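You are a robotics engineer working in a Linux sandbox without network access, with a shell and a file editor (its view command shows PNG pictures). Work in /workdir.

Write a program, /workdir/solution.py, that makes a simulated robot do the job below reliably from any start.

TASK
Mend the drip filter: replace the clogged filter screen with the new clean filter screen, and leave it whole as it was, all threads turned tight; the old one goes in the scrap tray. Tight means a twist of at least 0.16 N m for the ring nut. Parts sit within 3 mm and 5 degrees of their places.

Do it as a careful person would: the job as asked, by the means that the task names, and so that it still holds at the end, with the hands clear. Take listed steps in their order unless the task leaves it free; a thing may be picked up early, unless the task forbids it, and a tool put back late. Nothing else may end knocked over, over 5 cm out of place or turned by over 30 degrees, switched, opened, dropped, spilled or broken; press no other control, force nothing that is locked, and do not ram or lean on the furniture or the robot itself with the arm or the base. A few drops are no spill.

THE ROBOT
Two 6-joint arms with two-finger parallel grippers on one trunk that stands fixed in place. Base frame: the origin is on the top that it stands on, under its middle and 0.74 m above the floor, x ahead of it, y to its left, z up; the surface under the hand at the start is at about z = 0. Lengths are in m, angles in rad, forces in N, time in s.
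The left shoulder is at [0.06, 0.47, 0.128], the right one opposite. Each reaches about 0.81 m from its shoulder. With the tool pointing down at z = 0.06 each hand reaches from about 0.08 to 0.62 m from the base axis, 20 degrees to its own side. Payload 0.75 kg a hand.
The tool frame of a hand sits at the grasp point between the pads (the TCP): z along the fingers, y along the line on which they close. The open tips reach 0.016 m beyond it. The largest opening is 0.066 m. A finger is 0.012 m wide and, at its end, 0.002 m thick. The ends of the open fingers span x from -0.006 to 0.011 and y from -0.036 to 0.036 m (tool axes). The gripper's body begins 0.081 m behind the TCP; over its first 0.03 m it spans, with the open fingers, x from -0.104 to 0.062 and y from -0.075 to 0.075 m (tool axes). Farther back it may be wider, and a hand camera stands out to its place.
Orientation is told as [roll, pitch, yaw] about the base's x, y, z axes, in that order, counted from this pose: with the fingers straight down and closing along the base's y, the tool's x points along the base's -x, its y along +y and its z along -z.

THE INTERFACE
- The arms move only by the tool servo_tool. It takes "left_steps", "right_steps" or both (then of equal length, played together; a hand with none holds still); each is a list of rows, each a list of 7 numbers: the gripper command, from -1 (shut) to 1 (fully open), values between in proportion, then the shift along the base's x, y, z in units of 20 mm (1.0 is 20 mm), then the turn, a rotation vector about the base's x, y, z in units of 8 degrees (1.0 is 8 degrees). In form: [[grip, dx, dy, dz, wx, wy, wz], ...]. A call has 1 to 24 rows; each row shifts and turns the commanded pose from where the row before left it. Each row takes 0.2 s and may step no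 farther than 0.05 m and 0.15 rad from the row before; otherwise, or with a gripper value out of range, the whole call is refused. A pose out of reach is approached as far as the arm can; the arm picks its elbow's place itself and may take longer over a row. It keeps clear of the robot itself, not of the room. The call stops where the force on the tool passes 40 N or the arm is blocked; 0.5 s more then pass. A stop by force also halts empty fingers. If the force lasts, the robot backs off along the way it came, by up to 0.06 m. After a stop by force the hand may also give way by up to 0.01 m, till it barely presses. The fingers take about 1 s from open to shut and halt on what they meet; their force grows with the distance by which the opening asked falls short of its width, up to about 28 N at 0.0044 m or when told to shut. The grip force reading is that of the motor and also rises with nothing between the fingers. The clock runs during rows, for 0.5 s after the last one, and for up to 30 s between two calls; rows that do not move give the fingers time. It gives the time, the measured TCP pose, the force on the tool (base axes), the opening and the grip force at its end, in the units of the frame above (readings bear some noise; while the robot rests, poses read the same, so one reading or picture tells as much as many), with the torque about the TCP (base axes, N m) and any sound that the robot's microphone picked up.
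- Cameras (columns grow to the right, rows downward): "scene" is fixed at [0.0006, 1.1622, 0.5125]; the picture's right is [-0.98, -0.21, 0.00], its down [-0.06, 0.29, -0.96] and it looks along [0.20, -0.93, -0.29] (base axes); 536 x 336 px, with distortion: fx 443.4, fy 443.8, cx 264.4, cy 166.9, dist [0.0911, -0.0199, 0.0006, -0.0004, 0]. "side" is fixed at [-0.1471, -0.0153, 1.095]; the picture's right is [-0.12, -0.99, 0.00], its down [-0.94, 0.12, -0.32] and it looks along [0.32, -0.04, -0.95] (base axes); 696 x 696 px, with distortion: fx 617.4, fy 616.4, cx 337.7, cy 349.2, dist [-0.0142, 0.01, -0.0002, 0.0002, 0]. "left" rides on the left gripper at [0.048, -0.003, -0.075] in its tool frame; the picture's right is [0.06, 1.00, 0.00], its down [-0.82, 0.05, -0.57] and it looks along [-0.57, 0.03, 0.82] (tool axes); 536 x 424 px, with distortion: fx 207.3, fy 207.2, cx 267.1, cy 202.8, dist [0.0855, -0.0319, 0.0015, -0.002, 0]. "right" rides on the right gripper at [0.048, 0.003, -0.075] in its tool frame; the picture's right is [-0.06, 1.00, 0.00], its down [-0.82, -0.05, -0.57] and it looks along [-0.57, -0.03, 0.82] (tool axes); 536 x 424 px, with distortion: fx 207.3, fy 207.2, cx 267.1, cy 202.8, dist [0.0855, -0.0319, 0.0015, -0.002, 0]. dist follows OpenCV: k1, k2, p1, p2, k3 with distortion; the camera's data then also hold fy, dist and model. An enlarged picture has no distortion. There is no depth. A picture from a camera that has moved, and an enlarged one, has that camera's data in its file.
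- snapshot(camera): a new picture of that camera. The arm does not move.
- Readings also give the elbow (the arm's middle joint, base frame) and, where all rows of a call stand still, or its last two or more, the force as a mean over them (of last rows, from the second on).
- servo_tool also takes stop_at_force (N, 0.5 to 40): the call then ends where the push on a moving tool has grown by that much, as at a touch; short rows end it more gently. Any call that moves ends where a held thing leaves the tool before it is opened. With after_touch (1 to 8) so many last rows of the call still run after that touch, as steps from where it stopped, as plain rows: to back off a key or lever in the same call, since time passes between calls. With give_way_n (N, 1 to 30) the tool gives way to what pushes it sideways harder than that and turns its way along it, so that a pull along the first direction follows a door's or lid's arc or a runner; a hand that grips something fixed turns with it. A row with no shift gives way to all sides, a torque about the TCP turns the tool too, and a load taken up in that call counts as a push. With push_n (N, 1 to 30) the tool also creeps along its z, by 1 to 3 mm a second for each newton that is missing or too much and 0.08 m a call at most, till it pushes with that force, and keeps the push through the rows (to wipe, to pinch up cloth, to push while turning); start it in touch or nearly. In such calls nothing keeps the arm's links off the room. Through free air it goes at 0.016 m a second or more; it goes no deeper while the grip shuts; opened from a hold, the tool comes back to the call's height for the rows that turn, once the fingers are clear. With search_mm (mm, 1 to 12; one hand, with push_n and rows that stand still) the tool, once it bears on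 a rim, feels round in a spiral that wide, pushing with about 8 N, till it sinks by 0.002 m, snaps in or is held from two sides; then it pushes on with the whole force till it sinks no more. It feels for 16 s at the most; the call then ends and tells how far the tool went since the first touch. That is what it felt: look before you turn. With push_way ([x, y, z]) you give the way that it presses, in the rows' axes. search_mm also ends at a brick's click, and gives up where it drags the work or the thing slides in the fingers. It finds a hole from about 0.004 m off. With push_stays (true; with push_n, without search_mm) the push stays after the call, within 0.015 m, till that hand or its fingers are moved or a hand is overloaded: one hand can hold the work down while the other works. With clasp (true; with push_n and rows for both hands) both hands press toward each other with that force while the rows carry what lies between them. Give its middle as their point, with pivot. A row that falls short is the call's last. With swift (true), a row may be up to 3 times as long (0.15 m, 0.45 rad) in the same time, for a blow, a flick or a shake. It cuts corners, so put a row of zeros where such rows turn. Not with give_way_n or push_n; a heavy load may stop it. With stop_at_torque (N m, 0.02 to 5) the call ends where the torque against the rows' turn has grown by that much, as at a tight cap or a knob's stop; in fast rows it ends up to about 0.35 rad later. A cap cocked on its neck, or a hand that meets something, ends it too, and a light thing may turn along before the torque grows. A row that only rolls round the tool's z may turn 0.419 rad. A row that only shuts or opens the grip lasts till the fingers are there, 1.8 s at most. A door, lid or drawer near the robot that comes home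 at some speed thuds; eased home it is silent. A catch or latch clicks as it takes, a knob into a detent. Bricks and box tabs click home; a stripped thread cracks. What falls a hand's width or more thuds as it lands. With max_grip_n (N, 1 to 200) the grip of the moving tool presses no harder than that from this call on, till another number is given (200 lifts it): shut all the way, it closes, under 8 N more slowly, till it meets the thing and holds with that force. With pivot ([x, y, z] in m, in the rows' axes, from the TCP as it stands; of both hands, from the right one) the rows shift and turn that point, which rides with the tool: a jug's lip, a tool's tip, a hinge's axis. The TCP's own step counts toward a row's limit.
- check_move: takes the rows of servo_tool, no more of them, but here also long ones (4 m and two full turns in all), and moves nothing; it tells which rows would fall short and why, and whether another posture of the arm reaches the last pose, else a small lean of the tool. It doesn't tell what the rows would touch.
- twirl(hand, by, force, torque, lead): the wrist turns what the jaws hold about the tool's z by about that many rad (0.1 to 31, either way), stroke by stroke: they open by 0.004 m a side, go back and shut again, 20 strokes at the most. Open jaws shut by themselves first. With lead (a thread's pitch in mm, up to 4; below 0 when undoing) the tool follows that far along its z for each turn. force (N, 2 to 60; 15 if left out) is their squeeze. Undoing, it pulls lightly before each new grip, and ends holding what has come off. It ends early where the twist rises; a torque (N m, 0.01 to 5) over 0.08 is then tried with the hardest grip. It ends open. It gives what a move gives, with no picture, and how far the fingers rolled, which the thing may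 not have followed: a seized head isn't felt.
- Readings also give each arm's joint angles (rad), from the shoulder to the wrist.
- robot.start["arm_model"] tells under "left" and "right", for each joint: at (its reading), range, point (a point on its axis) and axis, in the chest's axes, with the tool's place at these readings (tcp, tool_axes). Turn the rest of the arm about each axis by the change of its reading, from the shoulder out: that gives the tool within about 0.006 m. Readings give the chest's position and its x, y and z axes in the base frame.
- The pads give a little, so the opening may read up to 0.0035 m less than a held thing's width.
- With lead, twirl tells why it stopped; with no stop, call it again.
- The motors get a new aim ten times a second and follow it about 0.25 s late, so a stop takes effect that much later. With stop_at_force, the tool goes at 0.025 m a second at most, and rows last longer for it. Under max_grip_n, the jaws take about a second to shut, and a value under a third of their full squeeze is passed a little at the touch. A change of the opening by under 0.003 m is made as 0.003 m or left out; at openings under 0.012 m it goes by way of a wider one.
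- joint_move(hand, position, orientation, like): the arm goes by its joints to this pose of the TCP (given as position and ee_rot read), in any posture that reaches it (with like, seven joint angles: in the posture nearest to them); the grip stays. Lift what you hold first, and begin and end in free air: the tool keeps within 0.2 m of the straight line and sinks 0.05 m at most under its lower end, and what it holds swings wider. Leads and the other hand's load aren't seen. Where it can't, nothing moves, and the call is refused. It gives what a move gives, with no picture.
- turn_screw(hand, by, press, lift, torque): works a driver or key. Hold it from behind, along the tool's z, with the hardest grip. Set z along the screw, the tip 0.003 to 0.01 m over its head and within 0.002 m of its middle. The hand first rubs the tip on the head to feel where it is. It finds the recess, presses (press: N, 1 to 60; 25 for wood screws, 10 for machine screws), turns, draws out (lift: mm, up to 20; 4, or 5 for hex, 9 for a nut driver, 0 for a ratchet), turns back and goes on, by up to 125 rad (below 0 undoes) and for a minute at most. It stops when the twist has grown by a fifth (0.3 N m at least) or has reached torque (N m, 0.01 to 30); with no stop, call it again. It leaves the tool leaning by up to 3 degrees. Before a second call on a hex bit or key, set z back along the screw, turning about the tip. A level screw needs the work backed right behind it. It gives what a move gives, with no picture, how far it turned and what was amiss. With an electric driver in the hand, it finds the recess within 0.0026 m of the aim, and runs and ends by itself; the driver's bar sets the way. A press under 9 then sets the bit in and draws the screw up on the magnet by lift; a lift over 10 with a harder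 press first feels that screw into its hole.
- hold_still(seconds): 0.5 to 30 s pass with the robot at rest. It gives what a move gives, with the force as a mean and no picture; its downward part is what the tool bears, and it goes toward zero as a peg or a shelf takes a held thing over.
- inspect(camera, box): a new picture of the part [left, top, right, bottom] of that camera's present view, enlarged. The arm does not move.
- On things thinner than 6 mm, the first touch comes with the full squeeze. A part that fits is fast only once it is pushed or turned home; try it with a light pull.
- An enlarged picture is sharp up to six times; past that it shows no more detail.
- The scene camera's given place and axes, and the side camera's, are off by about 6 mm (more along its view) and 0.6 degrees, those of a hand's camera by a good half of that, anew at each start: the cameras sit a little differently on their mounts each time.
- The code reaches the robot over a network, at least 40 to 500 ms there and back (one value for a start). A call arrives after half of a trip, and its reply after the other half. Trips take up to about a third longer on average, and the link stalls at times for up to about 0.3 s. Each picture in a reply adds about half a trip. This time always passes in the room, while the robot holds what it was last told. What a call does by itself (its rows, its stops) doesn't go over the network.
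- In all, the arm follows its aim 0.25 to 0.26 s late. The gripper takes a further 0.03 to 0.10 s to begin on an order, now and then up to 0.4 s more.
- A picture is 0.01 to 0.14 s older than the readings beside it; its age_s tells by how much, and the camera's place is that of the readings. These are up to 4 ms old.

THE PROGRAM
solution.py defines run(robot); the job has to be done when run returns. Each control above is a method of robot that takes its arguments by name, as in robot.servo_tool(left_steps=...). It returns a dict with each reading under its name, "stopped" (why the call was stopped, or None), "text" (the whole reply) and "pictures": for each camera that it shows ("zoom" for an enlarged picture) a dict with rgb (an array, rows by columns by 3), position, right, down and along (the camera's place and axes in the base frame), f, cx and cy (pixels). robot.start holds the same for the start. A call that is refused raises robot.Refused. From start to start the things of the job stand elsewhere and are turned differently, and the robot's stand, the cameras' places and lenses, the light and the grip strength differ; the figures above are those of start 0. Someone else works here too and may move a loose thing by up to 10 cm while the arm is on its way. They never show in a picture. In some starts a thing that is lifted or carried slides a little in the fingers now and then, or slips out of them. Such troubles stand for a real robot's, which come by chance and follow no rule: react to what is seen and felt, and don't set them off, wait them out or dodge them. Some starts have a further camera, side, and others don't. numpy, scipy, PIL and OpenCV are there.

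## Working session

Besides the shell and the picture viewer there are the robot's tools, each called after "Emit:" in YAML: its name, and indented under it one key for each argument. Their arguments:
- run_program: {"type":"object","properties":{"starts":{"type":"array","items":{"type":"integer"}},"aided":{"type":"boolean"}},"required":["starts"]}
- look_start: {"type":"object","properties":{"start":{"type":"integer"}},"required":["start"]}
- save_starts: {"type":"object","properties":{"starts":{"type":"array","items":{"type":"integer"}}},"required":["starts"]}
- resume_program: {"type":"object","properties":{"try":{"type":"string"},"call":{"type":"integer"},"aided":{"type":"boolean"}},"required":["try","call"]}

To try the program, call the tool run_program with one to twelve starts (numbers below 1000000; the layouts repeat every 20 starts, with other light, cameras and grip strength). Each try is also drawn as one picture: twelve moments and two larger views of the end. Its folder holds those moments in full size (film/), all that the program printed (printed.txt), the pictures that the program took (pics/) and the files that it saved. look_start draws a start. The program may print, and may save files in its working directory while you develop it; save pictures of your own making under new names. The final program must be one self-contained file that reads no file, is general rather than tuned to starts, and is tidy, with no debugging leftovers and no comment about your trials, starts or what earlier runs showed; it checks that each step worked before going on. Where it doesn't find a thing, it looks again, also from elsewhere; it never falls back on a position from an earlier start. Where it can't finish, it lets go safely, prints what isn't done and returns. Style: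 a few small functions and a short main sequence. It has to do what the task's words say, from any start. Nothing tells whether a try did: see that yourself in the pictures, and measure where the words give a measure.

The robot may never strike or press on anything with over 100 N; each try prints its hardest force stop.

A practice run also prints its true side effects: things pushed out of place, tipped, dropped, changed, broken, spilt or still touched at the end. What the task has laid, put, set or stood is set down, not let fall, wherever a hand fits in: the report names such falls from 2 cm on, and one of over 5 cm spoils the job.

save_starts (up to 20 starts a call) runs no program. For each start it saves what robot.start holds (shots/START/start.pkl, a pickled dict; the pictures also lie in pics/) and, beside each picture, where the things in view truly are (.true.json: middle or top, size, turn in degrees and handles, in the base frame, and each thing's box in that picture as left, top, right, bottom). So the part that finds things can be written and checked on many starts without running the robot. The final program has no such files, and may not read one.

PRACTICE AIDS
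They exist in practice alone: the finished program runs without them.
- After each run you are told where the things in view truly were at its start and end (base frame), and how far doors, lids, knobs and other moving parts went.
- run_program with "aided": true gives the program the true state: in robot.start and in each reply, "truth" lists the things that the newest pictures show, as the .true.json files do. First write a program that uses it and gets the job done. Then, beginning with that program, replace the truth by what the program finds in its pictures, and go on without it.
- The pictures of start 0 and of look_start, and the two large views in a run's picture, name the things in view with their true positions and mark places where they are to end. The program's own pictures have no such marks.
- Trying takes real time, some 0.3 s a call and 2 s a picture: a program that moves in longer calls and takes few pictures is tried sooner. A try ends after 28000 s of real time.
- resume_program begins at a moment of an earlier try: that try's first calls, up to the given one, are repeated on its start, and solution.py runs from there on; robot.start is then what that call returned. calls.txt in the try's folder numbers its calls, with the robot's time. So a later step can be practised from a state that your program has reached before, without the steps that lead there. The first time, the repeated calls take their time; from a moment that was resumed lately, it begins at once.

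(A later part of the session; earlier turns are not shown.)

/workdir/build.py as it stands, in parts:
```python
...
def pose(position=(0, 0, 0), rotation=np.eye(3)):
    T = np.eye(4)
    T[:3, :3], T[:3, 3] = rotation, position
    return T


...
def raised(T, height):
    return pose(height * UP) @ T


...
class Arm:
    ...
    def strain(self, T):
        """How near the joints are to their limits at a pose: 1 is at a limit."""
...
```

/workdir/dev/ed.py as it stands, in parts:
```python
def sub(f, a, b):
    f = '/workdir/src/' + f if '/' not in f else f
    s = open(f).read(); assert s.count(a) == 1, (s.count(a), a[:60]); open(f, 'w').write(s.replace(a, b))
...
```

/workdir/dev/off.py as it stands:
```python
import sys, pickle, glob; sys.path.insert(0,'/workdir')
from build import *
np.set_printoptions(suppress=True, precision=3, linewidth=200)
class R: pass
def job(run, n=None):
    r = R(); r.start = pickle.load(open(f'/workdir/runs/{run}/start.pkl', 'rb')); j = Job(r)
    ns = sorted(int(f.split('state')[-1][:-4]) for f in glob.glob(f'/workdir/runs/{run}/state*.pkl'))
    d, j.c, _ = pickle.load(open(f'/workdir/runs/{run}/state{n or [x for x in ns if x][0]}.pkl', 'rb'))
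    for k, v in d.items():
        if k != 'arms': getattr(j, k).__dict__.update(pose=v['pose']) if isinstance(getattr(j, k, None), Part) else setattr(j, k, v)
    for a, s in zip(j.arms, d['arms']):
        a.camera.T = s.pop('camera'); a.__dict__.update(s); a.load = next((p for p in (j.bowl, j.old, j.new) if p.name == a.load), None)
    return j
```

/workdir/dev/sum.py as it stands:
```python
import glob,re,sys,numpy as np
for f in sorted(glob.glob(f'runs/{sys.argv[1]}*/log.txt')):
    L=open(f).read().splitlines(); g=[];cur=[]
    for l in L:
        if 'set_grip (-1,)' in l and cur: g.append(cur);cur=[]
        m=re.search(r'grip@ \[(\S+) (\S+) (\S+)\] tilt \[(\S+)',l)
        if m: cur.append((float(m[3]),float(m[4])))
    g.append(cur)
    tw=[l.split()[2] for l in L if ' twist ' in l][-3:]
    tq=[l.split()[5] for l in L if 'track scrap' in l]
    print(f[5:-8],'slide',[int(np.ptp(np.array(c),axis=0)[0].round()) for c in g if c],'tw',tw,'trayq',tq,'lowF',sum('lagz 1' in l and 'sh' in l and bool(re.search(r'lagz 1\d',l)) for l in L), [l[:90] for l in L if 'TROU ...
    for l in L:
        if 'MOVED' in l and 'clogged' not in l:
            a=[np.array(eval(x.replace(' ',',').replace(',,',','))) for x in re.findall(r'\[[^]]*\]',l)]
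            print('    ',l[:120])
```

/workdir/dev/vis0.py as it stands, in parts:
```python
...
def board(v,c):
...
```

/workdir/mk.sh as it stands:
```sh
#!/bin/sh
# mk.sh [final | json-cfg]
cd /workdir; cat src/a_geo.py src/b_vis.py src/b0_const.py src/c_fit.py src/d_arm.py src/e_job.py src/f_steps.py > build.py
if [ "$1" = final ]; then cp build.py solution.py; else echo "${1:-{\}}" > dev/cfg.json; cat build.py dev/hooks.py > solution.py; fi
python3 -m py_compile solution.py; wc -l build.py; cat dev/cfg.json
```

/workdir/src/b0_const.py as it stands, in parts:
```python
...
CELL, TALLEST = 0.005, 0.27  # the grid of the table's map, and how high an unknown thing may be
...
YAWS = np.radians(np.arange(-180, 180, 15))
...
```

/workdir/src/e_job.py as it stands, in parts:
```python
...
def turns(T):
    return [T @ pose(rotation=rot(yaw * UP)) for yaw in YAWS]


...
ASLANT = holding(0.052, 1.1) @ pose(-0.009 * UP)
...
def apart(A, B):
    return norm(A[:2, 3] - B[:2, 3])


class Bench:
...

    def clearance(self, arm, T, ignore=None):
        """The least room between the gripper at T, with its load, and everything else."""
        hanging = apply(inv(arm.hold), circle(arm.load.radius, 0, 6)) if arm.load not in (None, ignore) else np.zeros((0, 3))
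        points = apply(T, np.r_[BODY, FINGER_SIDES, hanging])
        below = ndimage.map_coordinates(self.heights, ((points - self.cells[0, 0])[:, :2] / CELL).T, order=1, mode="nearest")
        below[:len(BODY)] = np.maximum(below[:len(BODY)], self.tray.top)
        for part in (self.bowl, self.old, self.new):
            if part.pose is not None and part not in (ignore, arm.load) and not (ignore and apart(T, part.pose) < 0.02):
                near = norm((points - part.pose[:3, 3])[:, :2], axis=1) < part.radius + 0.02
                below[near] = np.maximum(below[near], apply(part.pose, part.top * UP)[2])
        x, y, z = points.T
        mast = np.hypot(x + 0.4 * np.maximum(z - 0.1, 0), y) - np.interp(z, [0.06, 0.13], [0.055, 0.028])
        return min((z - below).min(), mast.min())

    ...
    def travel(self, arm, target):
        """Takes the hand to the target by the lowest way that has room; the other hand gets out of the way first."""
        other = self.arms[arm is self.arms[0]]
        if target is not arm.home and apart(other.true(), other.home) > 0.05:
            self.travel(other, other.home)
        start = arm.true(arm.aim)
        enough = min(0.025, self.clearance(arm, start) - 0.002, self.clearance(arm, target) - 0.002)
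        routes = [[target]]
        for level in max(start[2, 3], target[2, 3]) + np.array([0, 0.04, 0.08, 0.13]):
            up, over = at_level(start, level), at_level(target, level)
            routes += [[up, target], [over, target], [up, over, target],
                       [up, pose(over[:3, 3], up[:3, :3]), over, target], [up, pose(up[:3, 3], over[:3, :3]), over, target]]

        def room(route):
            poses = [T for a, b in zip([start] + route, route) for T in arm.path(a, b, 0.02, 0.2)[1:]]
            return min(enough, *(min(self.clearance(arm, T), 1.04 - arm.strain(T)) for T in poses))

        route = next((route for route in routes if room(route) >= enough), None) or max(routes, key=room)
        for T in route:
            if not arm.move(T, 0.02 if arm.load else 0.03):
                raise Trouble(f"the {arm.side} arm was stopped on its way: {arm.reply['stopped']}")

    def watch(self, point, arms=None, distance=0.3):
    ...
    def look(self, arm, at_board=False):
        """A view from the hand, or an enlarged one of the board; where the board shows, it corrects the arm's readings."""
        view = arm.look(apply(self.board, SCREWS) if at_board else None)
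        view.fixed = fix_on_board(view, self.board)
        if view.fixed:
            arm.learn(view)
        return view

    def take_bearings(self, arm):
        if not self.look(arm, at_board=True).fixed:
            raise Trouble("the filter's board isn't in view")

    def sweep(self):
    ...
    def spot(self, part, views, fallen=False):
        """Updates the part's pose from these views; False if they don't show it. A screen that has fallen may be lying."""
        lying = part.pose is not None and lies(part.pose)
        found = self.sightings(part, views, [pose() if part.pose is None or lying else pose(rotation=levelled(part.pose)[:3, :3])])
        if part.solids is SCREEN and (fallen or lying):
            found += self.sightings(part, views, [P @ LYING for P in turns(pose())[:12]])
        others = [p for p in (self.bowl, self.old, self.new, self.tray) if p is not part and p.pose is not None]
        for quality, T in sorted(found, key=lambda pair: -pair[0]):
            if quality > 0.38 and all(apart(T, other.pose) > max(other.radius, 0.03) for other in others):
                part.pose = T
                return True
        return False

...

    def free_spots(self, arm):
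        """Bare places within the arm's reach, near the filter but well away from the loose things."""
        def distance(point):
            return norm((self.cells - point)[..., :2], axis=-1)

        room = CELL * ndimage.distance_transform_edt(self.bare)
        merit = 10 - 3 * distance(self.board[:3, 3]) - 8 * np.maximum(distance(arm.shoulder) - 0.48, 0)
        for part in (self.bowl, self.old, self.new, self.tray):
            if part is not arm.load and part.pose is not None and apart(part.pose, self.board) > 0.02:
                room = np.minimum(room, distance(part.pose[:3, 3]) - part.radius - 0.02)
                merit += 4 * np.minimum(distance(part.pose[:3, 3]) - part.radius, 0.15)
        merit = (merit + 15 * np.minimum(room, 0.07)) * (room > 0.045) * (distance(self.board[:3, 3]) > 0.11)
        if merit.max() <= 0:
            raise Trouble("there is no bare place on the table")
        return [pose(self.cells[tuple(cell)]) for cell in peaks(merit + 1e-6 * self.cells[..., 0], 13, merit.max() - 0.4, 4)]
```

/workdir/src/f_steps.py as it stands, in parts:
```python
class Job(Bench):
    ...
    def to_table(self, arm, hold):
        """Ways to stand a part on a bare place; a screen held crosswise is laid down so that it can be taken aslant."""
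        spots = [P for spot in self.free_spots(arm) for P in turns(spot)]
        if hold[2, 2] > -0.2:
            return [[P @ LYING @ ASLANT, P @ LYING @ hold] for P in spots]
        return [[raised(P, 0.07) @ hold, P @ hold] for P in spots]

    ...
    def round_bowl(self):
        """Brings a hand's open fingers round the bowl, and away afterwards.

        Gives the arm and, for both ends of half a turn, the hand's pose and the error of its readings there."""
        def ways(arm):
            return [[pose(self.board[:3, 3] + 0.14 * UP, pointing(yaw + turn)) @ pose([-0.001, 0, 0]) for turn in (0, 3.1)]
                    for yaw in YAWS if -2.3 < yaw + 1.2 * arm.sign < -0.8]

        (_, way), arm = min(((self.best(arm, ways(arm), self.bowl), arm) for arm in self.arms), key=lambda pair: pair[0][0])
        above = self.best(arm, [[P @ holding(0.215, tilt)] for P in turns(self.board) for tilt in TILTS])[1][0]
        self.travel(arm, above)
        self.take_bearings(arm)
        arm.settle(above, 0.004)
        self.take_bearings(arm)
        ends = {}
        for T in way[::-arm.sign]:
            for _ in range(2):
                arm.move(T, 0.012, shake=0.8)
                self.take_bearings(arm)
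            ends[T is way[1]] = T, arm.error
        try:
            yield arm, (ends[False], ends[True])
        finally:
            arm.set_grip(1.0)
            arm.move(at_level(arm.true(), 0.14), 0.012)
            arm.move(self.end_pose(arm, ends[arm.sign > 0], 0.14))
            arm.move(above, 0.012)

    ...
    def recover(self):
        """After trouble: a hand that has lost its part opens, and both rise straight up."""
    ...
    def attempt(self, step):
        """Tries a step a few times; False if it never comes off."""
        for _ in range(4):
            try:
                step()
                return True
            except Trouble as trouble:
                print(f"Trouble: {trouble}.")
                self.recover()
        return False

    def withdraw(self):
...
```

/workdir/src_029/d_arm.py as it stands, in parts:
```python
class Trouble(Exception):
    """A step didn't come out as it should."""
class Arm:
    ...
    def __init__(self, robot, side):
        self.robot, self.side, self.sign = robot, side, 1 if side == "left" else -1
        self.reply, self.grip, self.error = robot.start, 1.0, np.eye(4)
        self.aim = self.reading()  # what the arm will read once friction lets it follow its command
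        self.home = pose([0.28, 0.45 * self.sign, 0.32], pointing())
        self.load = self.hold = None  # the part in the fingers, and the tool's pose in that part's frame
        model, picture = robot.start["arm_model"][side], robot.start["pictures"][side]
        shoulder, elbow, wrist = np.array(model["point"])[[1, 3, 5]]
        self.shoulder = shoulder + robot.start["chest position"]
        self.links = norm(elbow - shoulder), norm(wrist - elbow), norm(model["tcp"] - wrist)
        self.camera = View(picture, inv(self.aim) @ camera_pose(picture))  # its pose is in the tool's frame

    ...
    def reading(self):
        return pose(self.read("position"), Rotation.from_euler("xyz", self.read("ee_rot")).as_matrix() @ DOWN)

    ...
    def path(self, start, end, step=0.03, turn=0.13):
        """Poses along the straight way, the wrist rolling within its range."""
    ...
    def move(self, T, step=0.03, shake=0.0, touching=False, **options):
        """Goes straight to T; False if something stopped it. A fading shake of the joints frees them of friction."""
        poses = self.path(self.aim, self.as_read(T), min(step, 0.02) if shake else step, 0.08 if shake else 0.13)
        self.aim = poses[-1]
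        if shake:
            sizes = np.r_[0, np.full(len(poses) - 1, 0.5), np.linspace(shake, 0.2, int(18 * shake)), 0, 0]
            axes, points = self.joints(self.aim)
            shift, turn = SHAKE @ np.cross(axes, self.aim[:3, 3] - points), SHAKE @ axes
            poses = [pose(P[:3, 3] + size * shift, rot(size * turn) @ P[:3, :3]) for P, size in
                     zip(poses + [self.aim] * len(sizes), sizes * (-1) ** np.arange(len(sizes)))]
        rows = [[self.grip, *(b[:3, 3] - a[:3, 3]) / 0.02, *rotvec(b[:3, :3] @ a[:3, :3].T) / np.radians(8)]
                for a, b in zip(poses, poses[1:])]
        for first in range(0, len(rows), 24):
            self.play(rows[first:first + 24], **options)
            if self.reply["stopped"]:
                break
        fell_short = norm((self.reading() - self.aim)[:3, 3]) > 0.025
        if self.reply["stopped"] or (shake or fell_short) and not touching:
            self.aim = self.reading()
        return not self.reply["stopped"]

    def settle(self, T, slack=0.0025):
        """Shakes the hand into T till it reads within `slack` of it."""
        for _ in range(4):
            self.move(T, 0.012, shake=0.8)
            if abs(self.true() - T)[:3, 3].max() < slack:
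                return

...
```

View /workdir/v/m.png

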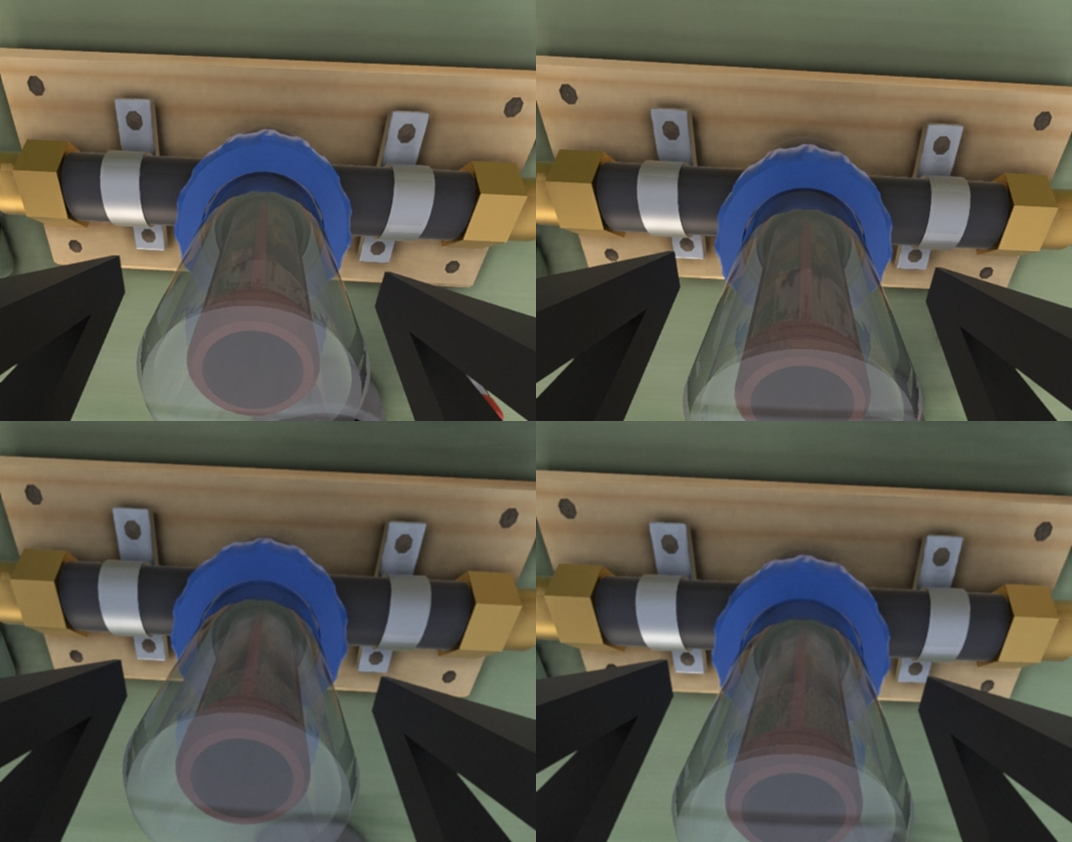

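```bash
cd /workdir && python3 - <<'E'
import sys; sys.path.insert(0,'dev')
from ed import sub, block
e,f='src/e_job.py','src/f_steps.py'
sub(e,'''    def take_bearings(self, arm):
        if not self.look(arm, at_board=True).fixed:
            raise Trouble("the filter's board isn't in view")
''','''    def take_bearings(self, arm, T):
        """Goes to T, where the board's screws correct the arm's readings."""
        fixes = 0
        for _ in range(2):
            arm.move(T, 0.012, shake=0.8)
            fixes += self.look(arm, at_board=True).fixed
        if not fixes:
            raise Trouble("the filter's board isn't in view")
''')
sub(f,'''        self.take_bearings(arm)
        arm.settle(above, 0.004)
        self.take_bearings(arm)
        ends = {}
        for T in way[::-arm.sign]:
            for _ in range(2):
                arm.move(T, 0.012, shake=0.8)
                self.take_bearings(arm)
''','''        self.take_bearings(arm, above)
        ends = {}
        for T in way[::-arm.sign]:
            self.take_bearings(arm, T @ pose([-0.008, 0, 0]))  # a step aside, so that the fingers hide no screws
''')
sub('src/d_arm.py','''    def settle(self, T, slack=0.0025):
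        """Shakes the hand into T till it reads within `slack` of it."""''','''    def settle(self, T):
        """Shakes the hand into T till it reads close to it."""''')
sub('src/d_arm.py','''.max() < slack:''','''.max() < 0.0025:''')
E
grep -n "settle(\|take_bearings" src/*.py; ./mk.sh '{"faults": {"drop clogged screen": {"n":1,"table":0.04,"lean":0.3}, "drop clean screen": {"n":1,"lean":0.3}, "shift bowl":[0.05,-0.06,0], "shift scrap tray":[0.04,0.06,0]}}'
```

```text
src/d_arm.py:114:    def settle(self, T):
src/e_job.py:146:    def take_bearings(self, arm, T):
src/f_steps.py:204:        self.take_bearings(arm, above)
src/f_steps.py:207:            self.take_bearings(arm, T @ pose([-0.008, 0, 0]))  # a step aside, so that the fingers hide no screws
src/f_steps.py:227:        arm.settle(T)
1059 build.py
{"faults": {"drop clogged screen": {"n":1,"table":0.04,"lean":0.3}, "drop clean screen": {"n":1,"lean":0.3}, "shift bowl":[0.05,-0.06,0], "shift scrap tray":[0.04,0.06,0]}}
```

Emit:
run_program:
  starts: [348,351,356,342,345,347]
  aided: true

```text
start 348: the program ran to its end; ended at 1137 s after 490 calls; force stops 0; side effects: none; picture: runs/032_start348/film.png
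truly, at the start (base frame, m): clean filter screen middle [0.105, -0.25, 0.043], turned 131.0 degrees; filter bowl middle [0.32, -0.05, 0.128], turned -90.0 degrees; ring nut middle [0.32, -0.05, 0.084], turned -90.0 degrees; clogged filter screen middle [0.32, -0.05, 0.121], turned -90.0 degrees; scrap tray top [0.31, 0.17, 0.004], turned -90.0 degrees; scrap tray middle [0.31, 0.17, 0.014], turned -90.0 degrees
truly, at the end (base frame, m): clean filter screen middle [0.32, -0.05, 0.121], turned 88.0 degrees; filter bowl middle [0.319, -0.05, 0.128], turned 58.0 degrees; ring nut middle [0.32, -0.05, 0.084], turned 30.0 degrees; clogged filter screen middle [0.318, 0.169, 0.016], turned 135.0 degrees; scrap tray top [0.31, 0.17, 0.004], turned -90.0 degrees; scrap tray middle [0.31, 0.17, 0.014], turned -90.0 degrees
Trouble: the clogged screen isn't in the fingers.
Trouble: the clogged screen isn't where it was.
Trouble: the clean screen isn't in the fingers.
Trouble: the bowl isn't where it was.
The filter is mended.

start 351: the program ran to its end; ended at 985 s after 463 calls; force stops 0; side effects: none; picture: runs/032_start351/film.png
truly, at the start (base frame, m): clean filter screen middle [0.283, -0.247, 0.043], turned -141.0 degrees; filter bowl middle [0.27, 0.0, 0.128], turned -90.0 degrees; ring nut middle [0.27, 0.0, 0.084], turned -90.0 degrees; clogged filter screen middle [0.27, 0.0, 0.121], turned -90.0 degrees; scrap tray top [0.26, 0.22, 0.004], turned -90.0 degrees; scrap tray middle [0.26, 0.22, 0.014], turned -90.0 degrees; drip filter leaflet middle [0.527, 0.056, 0.133], turned -106.0 degrees
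truly, at the end (base frame, m): clean filter screen middle [0.27, -0.001, 0.121], turned 141.0 degrees; filter bowl middle [0.269, 0.0, 0.128], turned -67.0 degrees; ring nut middle [0.27, 0.0, 0.084], turned -173.0 degrees; clogged filter screen middle [0.263, 0.219, 0.016], turned -46.0 degrees; scrap tray top [0.26, 0.22, 0.004], turned -90.0 degrees; scrap tray middle [0.26, 0.22, 0.014], turned -90.0 degrees
Trouble: the clogged screen isn't in the fingers.
Trouble: the clogged screen isn't where it was.
Trouble: the clean screen isn't in the fingers.
Trouble: the bowl isn't where it was.
The filter is mended.

start 356: the program ran to its end; ended at 864 s after 390 calls; force stops 0; side effects: none; picture: runs/032_start356/film.png
truly, at the start (base frame, m): clean filter screen middle [0.327, -0.243, 0.043], turned -5.0 degrees; filter bowl middle [0.32, -0.1, 0.128], turned -90.0 degrees; ring nut middle [0.32, -0.1, 0.084], turned -90.0 degrees; clogged filter screen middle [0.32, -0.1, 0.121], turned -90.0 degrees; scrap tray top [0.31, 0.12, 0.004], turned -90.0 degrees
truly, at the end (base frame, m): clean filter screen middle [0.327, -0.243, 0.043], turned -5.0 degrees; filter bowl middle [0.453, -0.186, 0.042], turned -83.0 degrees; ring nut middle [0.452, -0.187, 0.01], turned 58.0 degrees; clogged filter screen middle [0.123, 0.002, 0.012], turned -74.0 degrees; scrap tray top [0.31, 0.12, 0.004], turned -90.0 degrees
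Trouble: the clogged screen isn't in the fingers.
Trouble: the clogged screen is out of reach.
Trouble: the clogged screen is out of reach.
Trouble: the clogged screen is out of reach.
Not done: scrap old screen, fit new screen, put back bowl, tighten nut

start 342: the program ran to its end; ended at 1003 s after 405 calls; force stops 0; side effects: none; picture: runs/032_start342/film.png
truly, at the start (base frame, m): clean filter screen middle [0.034, -0.098, 0.043], turned 19.0 degrees; filter bowl middle [0.17, 0.0, 0.128], turned -90.0 degrees; ring nut middle [0.17, 0.0, 0.084], turned -90.0 degrees; clogged filter screen middle [0.17, 0.0, 0.121], turned -90.0 degrees; scrap tray top [0.16, 0.22, 0.004], turned -90.0 degrees; drip filter leaflet middle [0.466, -0.039, 0.133], turned -95.0 degrees; scrap tray middle [0.16, 0.22, 0.014], turned -90.0 degrees
truly, at the end (base frame, m): clean filter screen middle [0.17, 0.0, 0.121], turned -15.0 degrees; filter bowl middle [0.171, 0.0, 0.128], turned -105.0 degrees; ring nut middle [0.17, 0.0, 0.084], turned 34.0 degrees; clogged filter screen middle [0.163, 0.218, 0.016], turned -46.0 degrees; scrap tray top [0.16, 0.22, 0.004], turned -90.0 degrees; scrap tray middle [0.16, 0.22, 0.014], turned -90.0 degrees
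Trouble: the clogged screen isn't in the fingers.
Trouble: the clean screen isn't in the fingers.
Trouble: the bowl has moved.
The filter is mended.

start 345: the program ran to its end; ended at 505 s after 219 calls; force stops 0; side effects: none; picture: runs/032_start345/film.png
truly, at the start (base frame, m): clean filter screen middle [0.081, -0.059, 0.043], turned -158.0 degrees; filter bowl middle [0.17, 0.05, 0.128], turned -90.0 degrees; ring nut middle [0.17, 0.05, 0.084], turned -90.0 degrees; clogged filter screen middle [0.17, 0.05, 0.121], turned -90.0 degrees; scrap tray top [0.16, 0.27, 0.004], turned -90.0 degrees; scrap tray middle [0.16, 0.27, 0.014], turned -90.0 degrees
truly, at the end (base frame, m): clean filter screen middle [0.047, -0.128, 0.012], turned 164.0 degrees; filter bowl middle [0.38, 0.206, 0.042], turned -92.0 degrees; ring nut middle [0.38, 0.207, 0.01], turned 68.0 degrees; clogged filter screen middle [0.163, 0.266, 0.016], turned -45.0 degrees; scrap tray top [0.16, 0.27, 0.004], turned -90.0 degrees; scrap tray middle [0.16, 0.27, 0.014], turned -90.0 degrees
Trouble: the clogged screen isn't in the fingers.
Trouble: the clean screen isn't in the fingers.
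Trouble: the clean screen is out of reach.
Trouble: the clean screen is out of reach.
Trouble: the clean screen is out of reach.
Not done: fit new screen, put back bowl, tighten nut

start 347: the program ran to its end; ended at 422 s after 208 calls; force stops 18, the hardest at 60 N; side effects: none; picture: runs/032_start347/film.png
truly, at the start (base frame, m): clean filter screen middle [0.082, -0.19, 0.043], turned -159.0 degrees; filter bowl middle [0.22, 0.05, 0.128], turned -90.0 degrees; ring nut middle [0.22, 0.05, 0.084], turned -90.0 degrees; clogged filter screen middle [0.22, 0.05, 0.121], turned -90.0 degrees; scrap tray top [0.21, 0.27, 0.004], turned -90.0 degrees; drip filter leaflet middle [0.417, 0.069, 0.133], turned -100.0 degrees; scrap tray middle [0.21, 0.27, 0.014], turned -90.0 degrees
truly, at the end (base frame, m): clean filter screen middle [0.082, -0.19, 0.043], turned -159.0 degrees; filter bowl middle [0.108, 0.039, 0.042], turned -49.0 degrees; ring nut middle [0.108, 0.04, 0.01], turned -28.0 degrees; clogged filter screen middle [0.291, 0.323, 0.012], turned -11.0 degrees; scrap tray top [0.216, 0.266, 0.004], turned -92.0 degrees; scrap tray middle [0.216, 0.266, 0.014], turned -92.0 degrees
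Trouble: the clogged screen isn't in the fingers.
Trouble: the fingers won't settle round the clogged screen.
Trouble: the fingers won't settle round the clogged screen.
Trouble: the fingers won't settle round the clogged screen.
Not done: scrap old screen, fit new screen, put back bowl, tighten nut
```

```bash
cd /workdir && awk '/FAULT drop clog/{f=1} f' runs/032_start347/log.txt | grep -v -E "look |sightings" | cut -c1-190 | sed -n '18,56p'; grep -c nofix runs/032*/log.txt; python3 dev/sum.py 032 | grep -v MOVED | cut -c1-200
```

```text
134 move l [193 62 252] ln [-0 -1] y-15 lagz 9 miss [-0.7 3.7 8.9] 
135 TROUBLE the clogged screen isn't where it was
135 travel left to [280 450 320] strain 0.78 room 304
136 move l [288 443 330] ln [-0 -1] y0 lagz 10 miss [-2 -1.9 10.5] 
137 move l [270 174 329] ln [10 -1] y-0 lagz 9 miss [-4.7 1.2 9.4] 
139 move r [269 -177 315] ln [9 -1] y0 lagz -5 miss [-0.3 -1.3 -5] 
141 move l [224 154 330] ln [-4 -1] y0 lagz 10 miss [-0.6 1.4 9.8] 
143 move r [222 -182 314] ln [-4 -1] y0 lagz -6 miss [3 4.7 -5.6] 
145 move l [169 162 328] ln [-18 -1] y1 lagz 8 miss [3.7 -4.1 8.3] 
147 move r [162 -198 316] ln [-20 -1] y0 lagz -4 miss [3.1 4.4 -4.2] 
148 spot clogged screen True at [299.2 321.2 -0.1] lean [-15.9 -55.1] ERR [11.2 -2.8 -12.1] tilt 90 yaw -16
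148 travel left to [277.6 367.6 233.6] strain 0.60 room 218
148 travel right to [280 -450 320] strain 0.69 room 304
149 move r [272 -455 318] ln [-0 -0] y-0 lagz -2 miss [-1.7 0.1 -1.8] 
150 move l [287 360 244] ln [-1 -1] y0 lagz 10 miss [0.5 -3.1 10.4] 
151 spot clogged screen True at [308.5 306.5 9.4] lean [-14.7 -55.4] ERR [20.5 -17.5 -2.6] tilt 90 yaw -16
151 plan clogged screen left tilt 57 yaw 58
151 travel left to [302.7 318.1 86] strain 0.72 room 70
152 move l [309 312 100] ln [1 0] y75 lagz 14 miss [-1.3 -0.9 14.4] 
153 track clogged screen q 0.64 at [297.4 312.2 7] lean [12.5 55.9] ERR [9.4 -11.8 -5] tilt 90 yaw -16
154 move l [296 320 82] ln [1 1] y78 miss [-3.1 0.9 10.3] sh
155 track clogged screen q 0.62 at [297.1 313.4 7.5] lean [12.3 55.9] ERR [9.1 -10.6 -4.5] tilt 90 yaw -16
156 STOP stopped in row 7 (left hand): the force on the tool passed its limit at 54 N (the readings are from after the stop); the commanded pose is now the mea
156 move l [300 317 38] ln [1 -1] y77 miss [1.5 -2.4 21.9] sh
157 track clogged screen q 0.59 at [296.3 315.2 7.8] lean [11.6 56.1] ERR [8.3 -8.8 -4.2] tilt 90 yaw -16
158 STOP stopped in row 3 (left hand): the force on the tool passed its limit at 58 N (the readings are from after the stop); the commanded pose is now the mea
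158 move l [300 317 39] ln [1 -1] y77 miss [2.7 -4.4 21.8] sh
159 track clogged screen q 0.61 at [296.3 315.2 7.8] lean [11.3 56.2] ERR [8.3 -8.8 -4.2] tilt 90 yaw -16
160 STOP stopped in row 3 (left hand): the force on the tool passed its limit at 50 N (the readings are from after the stop); the commanded pose is now the mea
160 move l [300 317 39] ln [2 -1] y77 miss [2.8 -4.3 22] sh
161 track clogged screen q 0.60 at [296.6 315.2 7.8] lean [11.2 56.2] ERR [8.6 -8.8 -4.2] tilt 90 yaw -15
162 STOP stopped in row 3 (left hand): the force on the tool passed its limit at 58 N (the readings are from after the stop); the commanded pose is now the mea
162 move l [301 317 39] ln [2 -1] y77 miss [2.8 -4.4 22.2] sh
163 track clogged screen q 0.58 at [296.5 315.4 7.8] lean [11 56.2] ERR [8.5 -8.6 -4.2] tilt 90 yaw -15
164 STOP stopped in row 3 (left hand): the force on the tool passed its limit at 53 N (the readings are from after the stop); the commanded pose is now the mea
164 move l [301 317 39] ln [2 -1] y77 miss [3.1 -4.6 22.3] sh
165 track clogged screen q 0.60 at [296.7 315.3 7.8] lean [10.8 56.3] ERR [7.7 -8.7 -4.2] tilt 90 yaw -15
166 STOP stopped in row 3 (left hand): the force on the tool passed its limit at 48 N (the readings are from after the stop); the commanded pose is now the mea
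166 move l [301 317 39] ln [2 -1] y77 miss [3.3 -4.7 22.2] sh
runs/032_start342/log.txt:46
runs/032_start345/log.txt:24
runs/032_start347/log.txt:34
runs/032_start348/log.txt:73
runs/032_start351/log.txt:66
runs/032_start356/log.txt:85
032_start342 slide [1, 0, 0, 0, 1, 0, 1] tw ['0.47', '0.54', '0.61'] trayq [] lowF 1 ['128 FAULT drop clogged screen', '133 FAULT shift scrap tray', "133 TROUBLE the clogged screen isn't in the finger
032_start345 slide [1, 0, 0, 0] tw [] trayq [] lowF 0 ['129 FAULT drop clogged screen', '134 FAULT shift scrap tray', "134 TROUBLE the clogged screen isn't in the fingers", '187 FAULT drop clean scree
032_start347 slide [1, 0] tw [] trayq [] lowF 0 ['124 FAULT drop clogged screen', '129 FAULT shift scrap tray', "129 TROUBLE the clogged screen isn't in the fingers", "135 TROUBLE the clogged screen i
032_start348 slide [0, 0, 0, 0, 0, 0, 4, 0, 2] tw ['0.08', '0.32', '0.58'] trayq [] lowF 0 ['128 FAULT drop clogged screen', '133 FAULT shift scrap tray', "133 TROUBLE the clogged screen isn't in the 
032_start351 slide [1, 0, 1, 0, 0, 0, 0, 1] tw ['0.09', '0.36', '0.58'] trayq [] lowF 1 ['132 FAULT drop clogged screen', '137 FAULT shift scrap tray', "137 TROUBLE the clogged screen isn't in the fin
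032_start356 slide [1, 0, 0, 0, 0, 0, 0, 0, 0, 0, 0] tw [] trayq [] lowF 0 ['130 FAULT drop clogged screen', '135 FAULT shift scrap tray', "135 TROUBLE the clogged screen isn't in the fingers", "142 T
```

```bash
cd /workdir && awk '/FAULT drop clog/{f=1} f' runs/032_start356/log.txt | grep -E "plan|TROUBLE|spot|MOVED|set_grip|check_load" | cut -c1-170 | head -70
```

```text
131 set_grip (1.0,) l [123 8 112] ln [-20 -6] y-111 lagz 7
133 set_grip (-1,) l [137 14 146] ln [-21 -6] y-110 lagz -2 Fz -3 w 0.0
135 spot scrap tray True at [310.3 120.1 15.8] lean [-0 0] ERR [0.3 0.1 1.8] tilt 0 yaw -90
135 TROUBLE the clogged screen isn't in the fingers
136 set_grip (1.0,) l [289 132 239] ln [1 1] y0 lagz 1
139 spot scrap tray True at [312.6 120.8 15.6] lean [0 -0] ERR [2.6 0.8 1.6] tilt 0 yaw -90
142 TROUBLE the clogged screen isn't where it was
155 spot clogged screen True at [171.8 36.2 9.5] lean [-51.5 -25] ERR [0.8 -4.8 -2.5] tilt 90 yaw -67
158 spot clogged screen True at [171.2 41.3 8.8] lean [-52 -24] ERR [0.2 0.3 -3.2] tilt 90 yaw -67
158 plan clogged screen left tilt 57 yaw 19
167 set_grip (-1,) l [176 44 18] ln [-0 0] y23 lagz 0 Fz 0 w 23.2
169 check_load q 0.71/0.71 at [170.6 44.4 34.7] lean [52.9 22.1] ERR [-0.4 1.4 -2.3] tilt 90 yaw -67 grip@ [-7.8 -0.3 44.8] tilt [57.3 0]
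171 check_load q 0.71/0.71 at [170.5 43.6 75.3] lean [52.8 22.2] ERR [-0.5 1.6 -2.7] tilt 90 yaw -67 grip@ [-8.1 -0.4 44.7] tilt [57.3 0]
173 check_load q 0.72/0.72 at [119.7 6.1 59.6] lean [55.3 14.9] ERR [-2.3 2.1 -3.4] tilt 90 yaw -74 grip@ [-8.1 -0.3 44.8] tilt [57.3 0]
178 set_grip (1.0,) l [126 5 17] ln [-0 -1] y15 lagz 0
183 spot clogged screen True at [139.5 2.2 5.9] lean [-54.8 -16.6] ERR [16.5 1.2 -6.1] tilt 90 yaw -75
183 plan clogged screen left tilt 57 yaw 13
193 set_grip (-1,) l [126 5 17] ln [-0 0] y14 lagz 0 Fz 0 w 23.2
195 check_load q 0.72/0.72 at [119.3 2.3 33.9] lean [55.4 14.5] ERR [-2.7 2.3 -3.1] tilt 90 yaw -75 grip@ [-8.3 -0.3 45] tilt [57.3 0]
197 check_load q 0.70/0.70 at [119.1 1.9 73.6] lean [55.4 14.7] ERR [-1.9 1.9 -3.4] tilt 90 yaw -75 grip@ [-8.3 -0.4 44.9] tilt [57.3 0]
199 check_load q 0.72/0.72 at [119.6 2.6 58.5] lean [55.4 14.7] ERR [-2.4 2.6 -3.5] tilt 90 yaw -75 grip@ [-8.3 -0.3 44.9] tilt [57.3 0]
204 set_grip (1.0,) l [126 6 17] ln [-0 -1] y15
209 spot clogged screen True at [138.6 3.1 6.8] lean [-54.8 -16.9] ERR [15.6 1.1 -5.2] tilt 90 yaw -75
209 plan clogged screen left tilt 57 yaw 13
217 set_grip (-1,) l [126 5 16] ln [0 0] y15 lagz -0 Fz 0 w 23.2
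219 check_load q 0.72/0.72 at [119.5 5.1 33.5] lean [55.4 14.6] ERR [-2.5 2.1 -3.5] tilt 90 yaw -74 grip@ [-7.7 -0.3 45.3] tilt [57.3 -0]
221 check_load q 0.71/0.71 at [120.2 4.7 73.4] lean [55.4 14.7] ERR [-1.8 2.7 -2.6] tilt 90 yaw -75 grip@ [-7.6 -0.4 45.3] tilt [57.3 -0]
223 check_load q 0.72/0.72 at [119.6 3.3 57.7] lean [55.4 14.7] ERR [-2.4 2.3 -3.3] tilt 90 yaw -74 grip@ [-7.7 -0.3 45.3] tilt [57.3 -0]
228 set_grip (1.0,) l [126 6 15] ln [0 -0] y15 lagz -1
230 TROUBLE the clogged screen is out of reach
235 spot clogged screen True at [137.4 3.9 7.4] lean [-54.8 -16.9] ERR [15.4 1.9 -4.6] tilt 90 yaw -75
235 plan clogged screen left tilt 57 yaw 13
243 set_grip (-1,) l [125 6 17] ln [0 0] y16 Fz 0 w 23.2
245 check_load q 0.71/0.71 at [119.5 7 32.7] lean [55.4 14.6] ERR [-2.5 2 -3.3] tilt 90 yaw -74 grip@ [-8 -0.3 44.8] tilt [57.3 -0]
247 check_load q 0.71/0.71 at [120.7 6.4 73.6] lean [55.4 14.7] ERR [-2.3 2.4 -3.4] tilt 90 yaw -75 grip@ [-7.9 -0.4 44.8] tilt [57.3 -0]
249 check_load q 0.71/0.71 at [119.9 3.4 61] lean [55.4 14.8] ERR [-2.1 2.4 -3] tilt 90 yaw -74 grip@ [-8 -0.4 44.8] tilt [57.3 -0]
254 set_grip (1.0,) l [127 6 17] ln [0 -0] y15
259 spot clogged screen True at [139.5 4.1 6.4] lean [-54.8 -16.8] ERR [16.5 1.1 -5.6] tilt 90 yaw -75
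259 plan clogged screen left tilt 57 yaw 13
269 set_grip (-1,) l [127 7 16] ln [-0 0] y15 lagz 0 Fz 0 w 23.2
271 check_load q 0.72/0.72 at [119.4 5.6 39.9] lean [55.4 14.6] ERR [-2.6 2.6 -3.1] tilt 90 yaw -75 grip@ [-7.3 -0.3 45.7] tilt [57.3 -0]
273 check_load q 0.70/0.70 at [118.6 4.1 78.1] lean [55.4 14.7] ERR [-2.4 2.1 -2.9] tilt 90 yaw -75 grip@ [-7.1 -0.4 45.7] tilt [57.3 0]
275 check_load q 0.72/0.72 at [118.5 4.2 61.2] lean [55.4 14.6] ERR [-2.5 2.2 -2.8] tilt 90 yaw -75 grip@ [-7.2 -0.3 45.7] tilt [57.3 -0]
280 set_grip (1.0,) l [126 8 16] ln [-0 0] y15 lagz -0
285 spot clogged screen True at [137.9 6.1 6.8] lean [-54.7 -16.9] ERR [16.9 2.1 -5.2] tilt 90 yaw -75
285 plan clogged screen left tilt 57 yaw 13
293 set_grip (-1,) l [127 9 15] ln [0 0] y15 lagz -0 Fz 0 w 22.8
295 check_load q 0.73/0.73 at [117 5.7 36.9] lean [55.3 14.9] ERR [-2 2.7 -3.1] tilt 90 yaw -74 grip@ [-5.9 -0.4 46.8] tilt [57.3 -0]
297 check_load q 0.71/0.71 at [116.8 5.9 77.8] lean [55.3 14.9] ERR [-2.2 2.9 -3.2] tilt 90 yaw -74 grip@ [-5.7 -0.5 46.8] tilt [57.3 -0]
299 check_load q 0.73/0.73 at [118.2 1.5 66.1] lean [55.3 14.8] ERR [-2.8 2.5 -2.9] tilt 90 yaw -74 grip@ [-5.8 -0.4 46.8] tilt [57.3 0]
304 set_grip (1.0,) l [128 5 14] ln [1 -1] y15 lagz -0
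306 TROUBLE the clogged screen is out of reach
311 spot clogged screen True at [138.7 2.4 6.2] lean [-54.7 -17.1] ERR [15.7 1.4 -5.8] tilt 90 yaw -74
311 plan clogged screen left tilt 57 yaw 14
319 set_grip (-1,) l [127 4 16] ln [0 0] y16 Fz 0 w 23.2
321 check_load q 0.71/0.71 at [120.2 5.9 31.8] lean [55.4 14.5] ERR [-1.8 1.9 -3.2] tilt 90 yaw -75 grip@ [-7.6 -0.3 45] tilt [57.3 0]
323 check_load q 0.71/0.71 at [120.6 4.3 73.6] lean [55.4 14.5] ERR [-2.4 2.3 -3.4] tilt 90 yaw -75 grip@ [-7.5 -0.3 44.9] tilt [57.3 0]
325 check_load q 0.72/0.72 at [119.8 2.8 59.4] lean [55.3 15.1] ERR [-2.2 2.8 -2.6] tilt 90 yaw -74 grip@ [-7.6 -0.3 44.9] tilt [57.3 0]
330 set_grip (1.0,) l [126 7 16] ln [0 -0] y15
335 spot clogged screen True at [139.1 4.1 6.2] lean [-54.7 -17.1] ERR [16.1 1.1 -5.8] tilt 90 yaw -74
335 plan clogged screen left tilt 57 yaw 14
349 set_grip (-1,) l [127 7 18] ln [-0 0] y15 lagz 0 Fz -1 w 23.2
351 check_load q 0.72/0.72 at [120 6.5 34] lean [55.3 15.2] ERR [-2 2.5 -3] tilt 90 yaw -74 grip@ [-9.2 -0.3 44.9] tilt [57.3 0]
353 check_load q 0.71/0.71 at [120.6 4.3 75.6] lean [55.3 15.2] ERR [-2.4 2.3 -3.4] tilt 90 yaw -75 grip@ [-9.2 -0.3 44.9] tilt [57.3 0]
355 check_load q 0.72/0.72 at [120.1 6.2 57.2] lean [55.3 14.9] ERR [-1.9 2.2 -2.8] tilt 90 yaw -74 grip@ [-9.3 -0.3 44.9] tilt [57.3 -0]
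360 set_grip (1.0,) l [127 5 18] ln [-0 -0] y15 lagz 0
365 spot clogged screen True at [140.7 4 6.8] lean [-54.9 -16.3] ERR [17.7 2 -5.2] tilt 90 yaw -75
365 plan clogged screen left tilt 57 yaw 13
373 set_grip (-1,) l [128 6 18] ln [0 -0] y15 Fz -0 w 23.2
375 check_load q 0.71/0.71 at [119.1 6.2 31.8] lean [55.6 13.9] ERR [-1.9 2.2 -3.2] tilt 90 yaw -75 grip@ [-9.3 -0.3 46.5] tilt [57.3 0]
```

```bash
cd /workdir && cat > dev/t15.py <<'E'
import sys; sys.path.insert(0,'/workdir/dev')
from off import *
j=job('029_start316'); a=j.arms[0]
for d in np.arange(.2,.75,.05):
    p=a.shoulder*[1,1,0]+d*np.array([.7,-.714,0])
    r=[(max(a.strain(P@ASLANT),a.strain(raised(P,.07)@ASLANT)),np.degrees(y)) for P,y in zip(turns(pose(p)),YAWS)]
    print(f"{d:.2f}",' '.join(f"{y:.0f}:{s:.2f}" for s,y in r if s<1))
E
python3 dev/t15.py
```

```text
0.20 
0.25 
0.30 
0.35 
0.40 -150:0.99 -135:0.99 -120:0.99 30:1.00 45:1.00
0.45 -165:0.96 -150:0.95 -135:0.94 -120:0.95 -105:0.96 15:0.97 30:0.95 45:0.95 60:0.95 75:0.97
0.50 -150:0.99 -135:0.89 -120:0.90 -105:0.92 -90:0.95 0:0.96 15:0.92 30:0.91 45:0.90 60:0.99
0.55 -120:0.85 -105:0.86 -90:0.90 -75:0.97 0:0.91 15:0.87 30:0.86
0.60 -105:0.85 -90:0.84 -75:0.92 -15:0.96 0:0.84 15:0.86
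0.65 -90:0.86 -75:0.83 -15:0.88 0:0.87
0.70 -75:0.90 -15:0.90
```

```bash
cd /workdir && python3 - <<'E'
import sys; sys.path.insert(0,'dev')
from ed import sub, block
d,e,f='src/d_arm.py','src/e_job.py','src/f_steps.py'
sub(e,'''    def free_spots(self, arm):
        """Bare places within the arm's reach, near the filter but well away from the loose things."""''','''    def free_spots(self, arm, reach):
        """Bare places at about this range from the arm's shoulder, near the filter but well away from the loose things."""''')
sub(e,'''        room = CELL * ndimage.distance_transform_edt(self.bare)
        merit = 10 - 3 * distance(self.board[:3, 3]) - 8 * np.maximum(distance(arm.shoulder) - 0.48, 0)
''','''        room, stretch = CELL * ndimage.distance_transform_edt(self.bare), distance(arm.shoulder)
        merit = 10 - 3 * distance(self.board[:3, 3]) - 8 * abs(stretch - np.clip(stretch, *reach))
''')
sub(f,'''        spots = [P for spot in self.free_spots(arm) for P in turns(spot)]
''','''        reach = (0, 0.48) if hold[2, 2] < -0.7 else (0.53, 0.6)  # the wrist slants far only on a stretched arm
        spots = [P for spot in self.free_spots(arm, reach) for P in turns(spot)]
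''')
sub(e,'''        for part in (self.bowl, self.old, self.new):
            if part.pose is not None and part not in (ignore, arm.load) and not (ignore and apart(T, part.pose) < 0.02):
''','''        for part in self.resting(ignore):
            if not ignore or apart(T, part.pose) > 0.015 + part.radius / 2:
''')
sub(e,'''    def clearance(self, arm, T, ignore=None):
        """The least room between the gripper at T, with its load, and everything else."""''','''    def resting(self, but=None):
        return [part for part in (self.bowl, self.old, self.new, self.tray) if part.pose is not None and part is not but]

    def clearance(self, arm, T, ignore=None):
        """The least room between the gripper at T, with its load, and everything but one part and what that stands in."""''')
sub(e,'''        others = [p for p in (self.bowl, self.old, self.new, self.tray) if p is not part and p.pose is not None]
''','')
sub(e,'''for other in others):''','''for other in self.resting(part)):''')
sub(e,'''        for part in (self.bowl, self.old, self.new, self.tray):
            if part is not arm.load and part.pose is not None and apart(part.pose, self.board) > 0.02:
''','''        for part in self.resting():
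            if apart(part.pose, self.board) > 0.02:
''')
sub(e,'''            if not arm.move(T, 0.02 if arm.load else 0.03):
                raise Trouble(f"the {arm.side} arm was stopped on its way: {arm.reply['stopped']}")
''','''            arm.move(T, 0.02 if arm.load else 0.03)
''')
sub(d,'''        """Goes straight to T; False if something stopped it. A fading shake of the joints frees them of friction."""''','''        """Goes straight to T; a fading shake of the joints frees them of friction. False if an expected touch stopped it."""''')
sub(d,'''            self.aim = self.reading()
        return not self.reply["stopped"]''','''            self.aim = self.reading()
        if self.reply["stopped"] and not (touching or options):
            raise Trouble(f"the {self.side} arm was stopped: {self.reply['stopped']}")
        return not self.reply["stopped"]''')
sub(f,'''                print(f"Trouble: {trouble}.")
                self.recover()
''','''                print(f"Trouble: {trouble}.")
            with suppress(Trouble):
                self.recover()
''')
E
grep -n "\.pose = None\|part.pose, arm.load\|arm.load, arm.hold" src/f_steps.py
```

```text
27:            part.pose = None if part.lost else part.pose
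82:        start, part.pose, arm.load, arm.hold = part.pose, None, part, raised(hold, part.sag)
```

```bash
cd /workdir && ./mk.sh '{"faults": {"drop clogged screen": {"n":1,"table":0.04,"lean":0.3}, "drop clean screen": {"n":1,"lean":0.3}, "shift bowl":[0.05,-0.06,0], "shift scrap tray":[0.04,0.06,0]}}' && sed -n 26,40p dev/t13.py; time python3 dev/t13.py 2>&1 | cut -c1-170
```

```text
1064 build.py
{"faults": {"drop clogged screen": {"n":1,"table":0.04,"lean":0.3}, "drop clean screen": {"n":1,"lean":0.3}, "shift bowl":[0.05,-0.06,0], "shift scrap tray":[0.04,0.06,0]}}
0 [0.22 0.05] l t6 y0 s0.79 r25 > y0 s0.51 r41 @[0.33 0.11] | l t11 y0 s0.64 r30 > y44 s0.62 r13
1 [0.32 0.  ] r t17 y29 s0.94 r26 > y0 s0.63 r46 @[ 0.21 -0.01] | l t17 y-31 s0.85 r31 > y43 s0.53 r12
2 [0.17 0.  ] l t6 y3 s0.91 r25 > y15 s0.60 r40 @[0.28 0.05] | l t11 y3 s0.78 r30 > y48 s0.60 r13
3 [0.22 0.05] l t0 y0 s0.78 r25 > y-75 s0.44 r16 @[0.1  0.06] | l t11 y0 s0.60 r30 > y46 s0.57 r13
4 [ 0.32 -0.05] r t6 y0 s0.92 r25 > y0 s0.48 r45 @[ 0.42 -0.22] | l t27 y-60 s0.78 r32 > y-46 s0.52 r11
5 [0.17 0.05] l t0 y1 s0.72 r25 > y0 s0.40 r45 @[0.38 0.21] | l t11 y1 s0.61 r30 > y46 s0.73 r13
6 [0.27 0.1 ] l t0 y1 s0.68 r25 > y0 s0.60 r45 @[0.39 0.13] | l t11 y1 s0.47 r30 > y47 s0.54 r13
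7 [0.22 0.05] l t0 y1 s0.77 r25 > y-75 s0.42 r19 @[0.11 0.06] | l t11 y1 s0.59 r30 > y47 s0.56 r13
8 [ 0.32 -0.05] r t6 y-2 s0.92 r25 > y0 s0.59 r45 @[ 0.44 -0.18] | l t22 y-32 s0.96 r31 > y42 s0.59 r11
9 [0.17 0.  ] l t6 y1 s0.90 r25 > y0 s0.59 r45 @[0.29 0.05] | l t11 y1 s0.77 r30 > y47 s0.62 r13
10 [0.17 0.05] l t6 y1 s0.69 r25 > y0 s0.53 r45 @[0.28 0.05] | l t11 y1 s0.60 r30 > y47 s0.70 r13
11 [0.27 0.  ] r t11 y14 s0.96 r25 > y60 s0.49 r28 @[0.15 0.  ] | l t11 y-16 s0.85 r30 > y44 s0.50 r13
12 [ 0.17 -0.05] r t0 y-4 s0.71 r25 > y0 s0.42 r29 @[ 0.25 -0.15] | l t17 y-34 s0.90 r31 > y40 s0.70 r12
13 [ 0.27 -0.05] r t6 y0 s0.84 r25 > y0 s0.54 r45 @[ 0.24 -0.24] | l t17 y-30 s0.96 r31 > y45 s0.59 r12
14 [0.22 0.  ] r t6 y1 s0.96 r25 > y0 s0.51 r45 @[ 0.35 -0.1 ] | l t11 y-14 s0.81 r30 > y45 s0.55 r13
15 [0.27 0.  ] r t11 y16 s0.96 r25 > y0 s0.62 r45 @[ 0.16 -0.1 ] | l t11 y1 s0.89 r30 > y46 s0.50 r13
16 [ 0.32 -0.1 ] r t6 y1 s0.78 r25 > y0 s0.61 r45 @[ 0.45 -0.19] | l t27 y-59 s0.98 r32 > y-44 s0.60 r11
17 [0.27 0.  ] r t11 y14 s0.93 r25 > y30 s0.48 r29 @[ 0.26 -0.17] | l t11 y-1 s0.88 r30 > y44 s0.50 r13
18 [0.32 0.1 ] l t0 y-2 s0.83 r25 > y-75 s0.40 r45 @[0.21 0.11] | l t11 y-2 s0.60 r30 > y43 s0.46 r13
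19 [0.32 0.  ] l t17 y-29 s0.90 r26 > y-90 s0.56 r43 @[0.21 0.02] | l t17 y-29 s0.79 r31 > y-44 s0.53 r12
real	0m28.636s
user	0m28.437s
sys	0m0.149s
```

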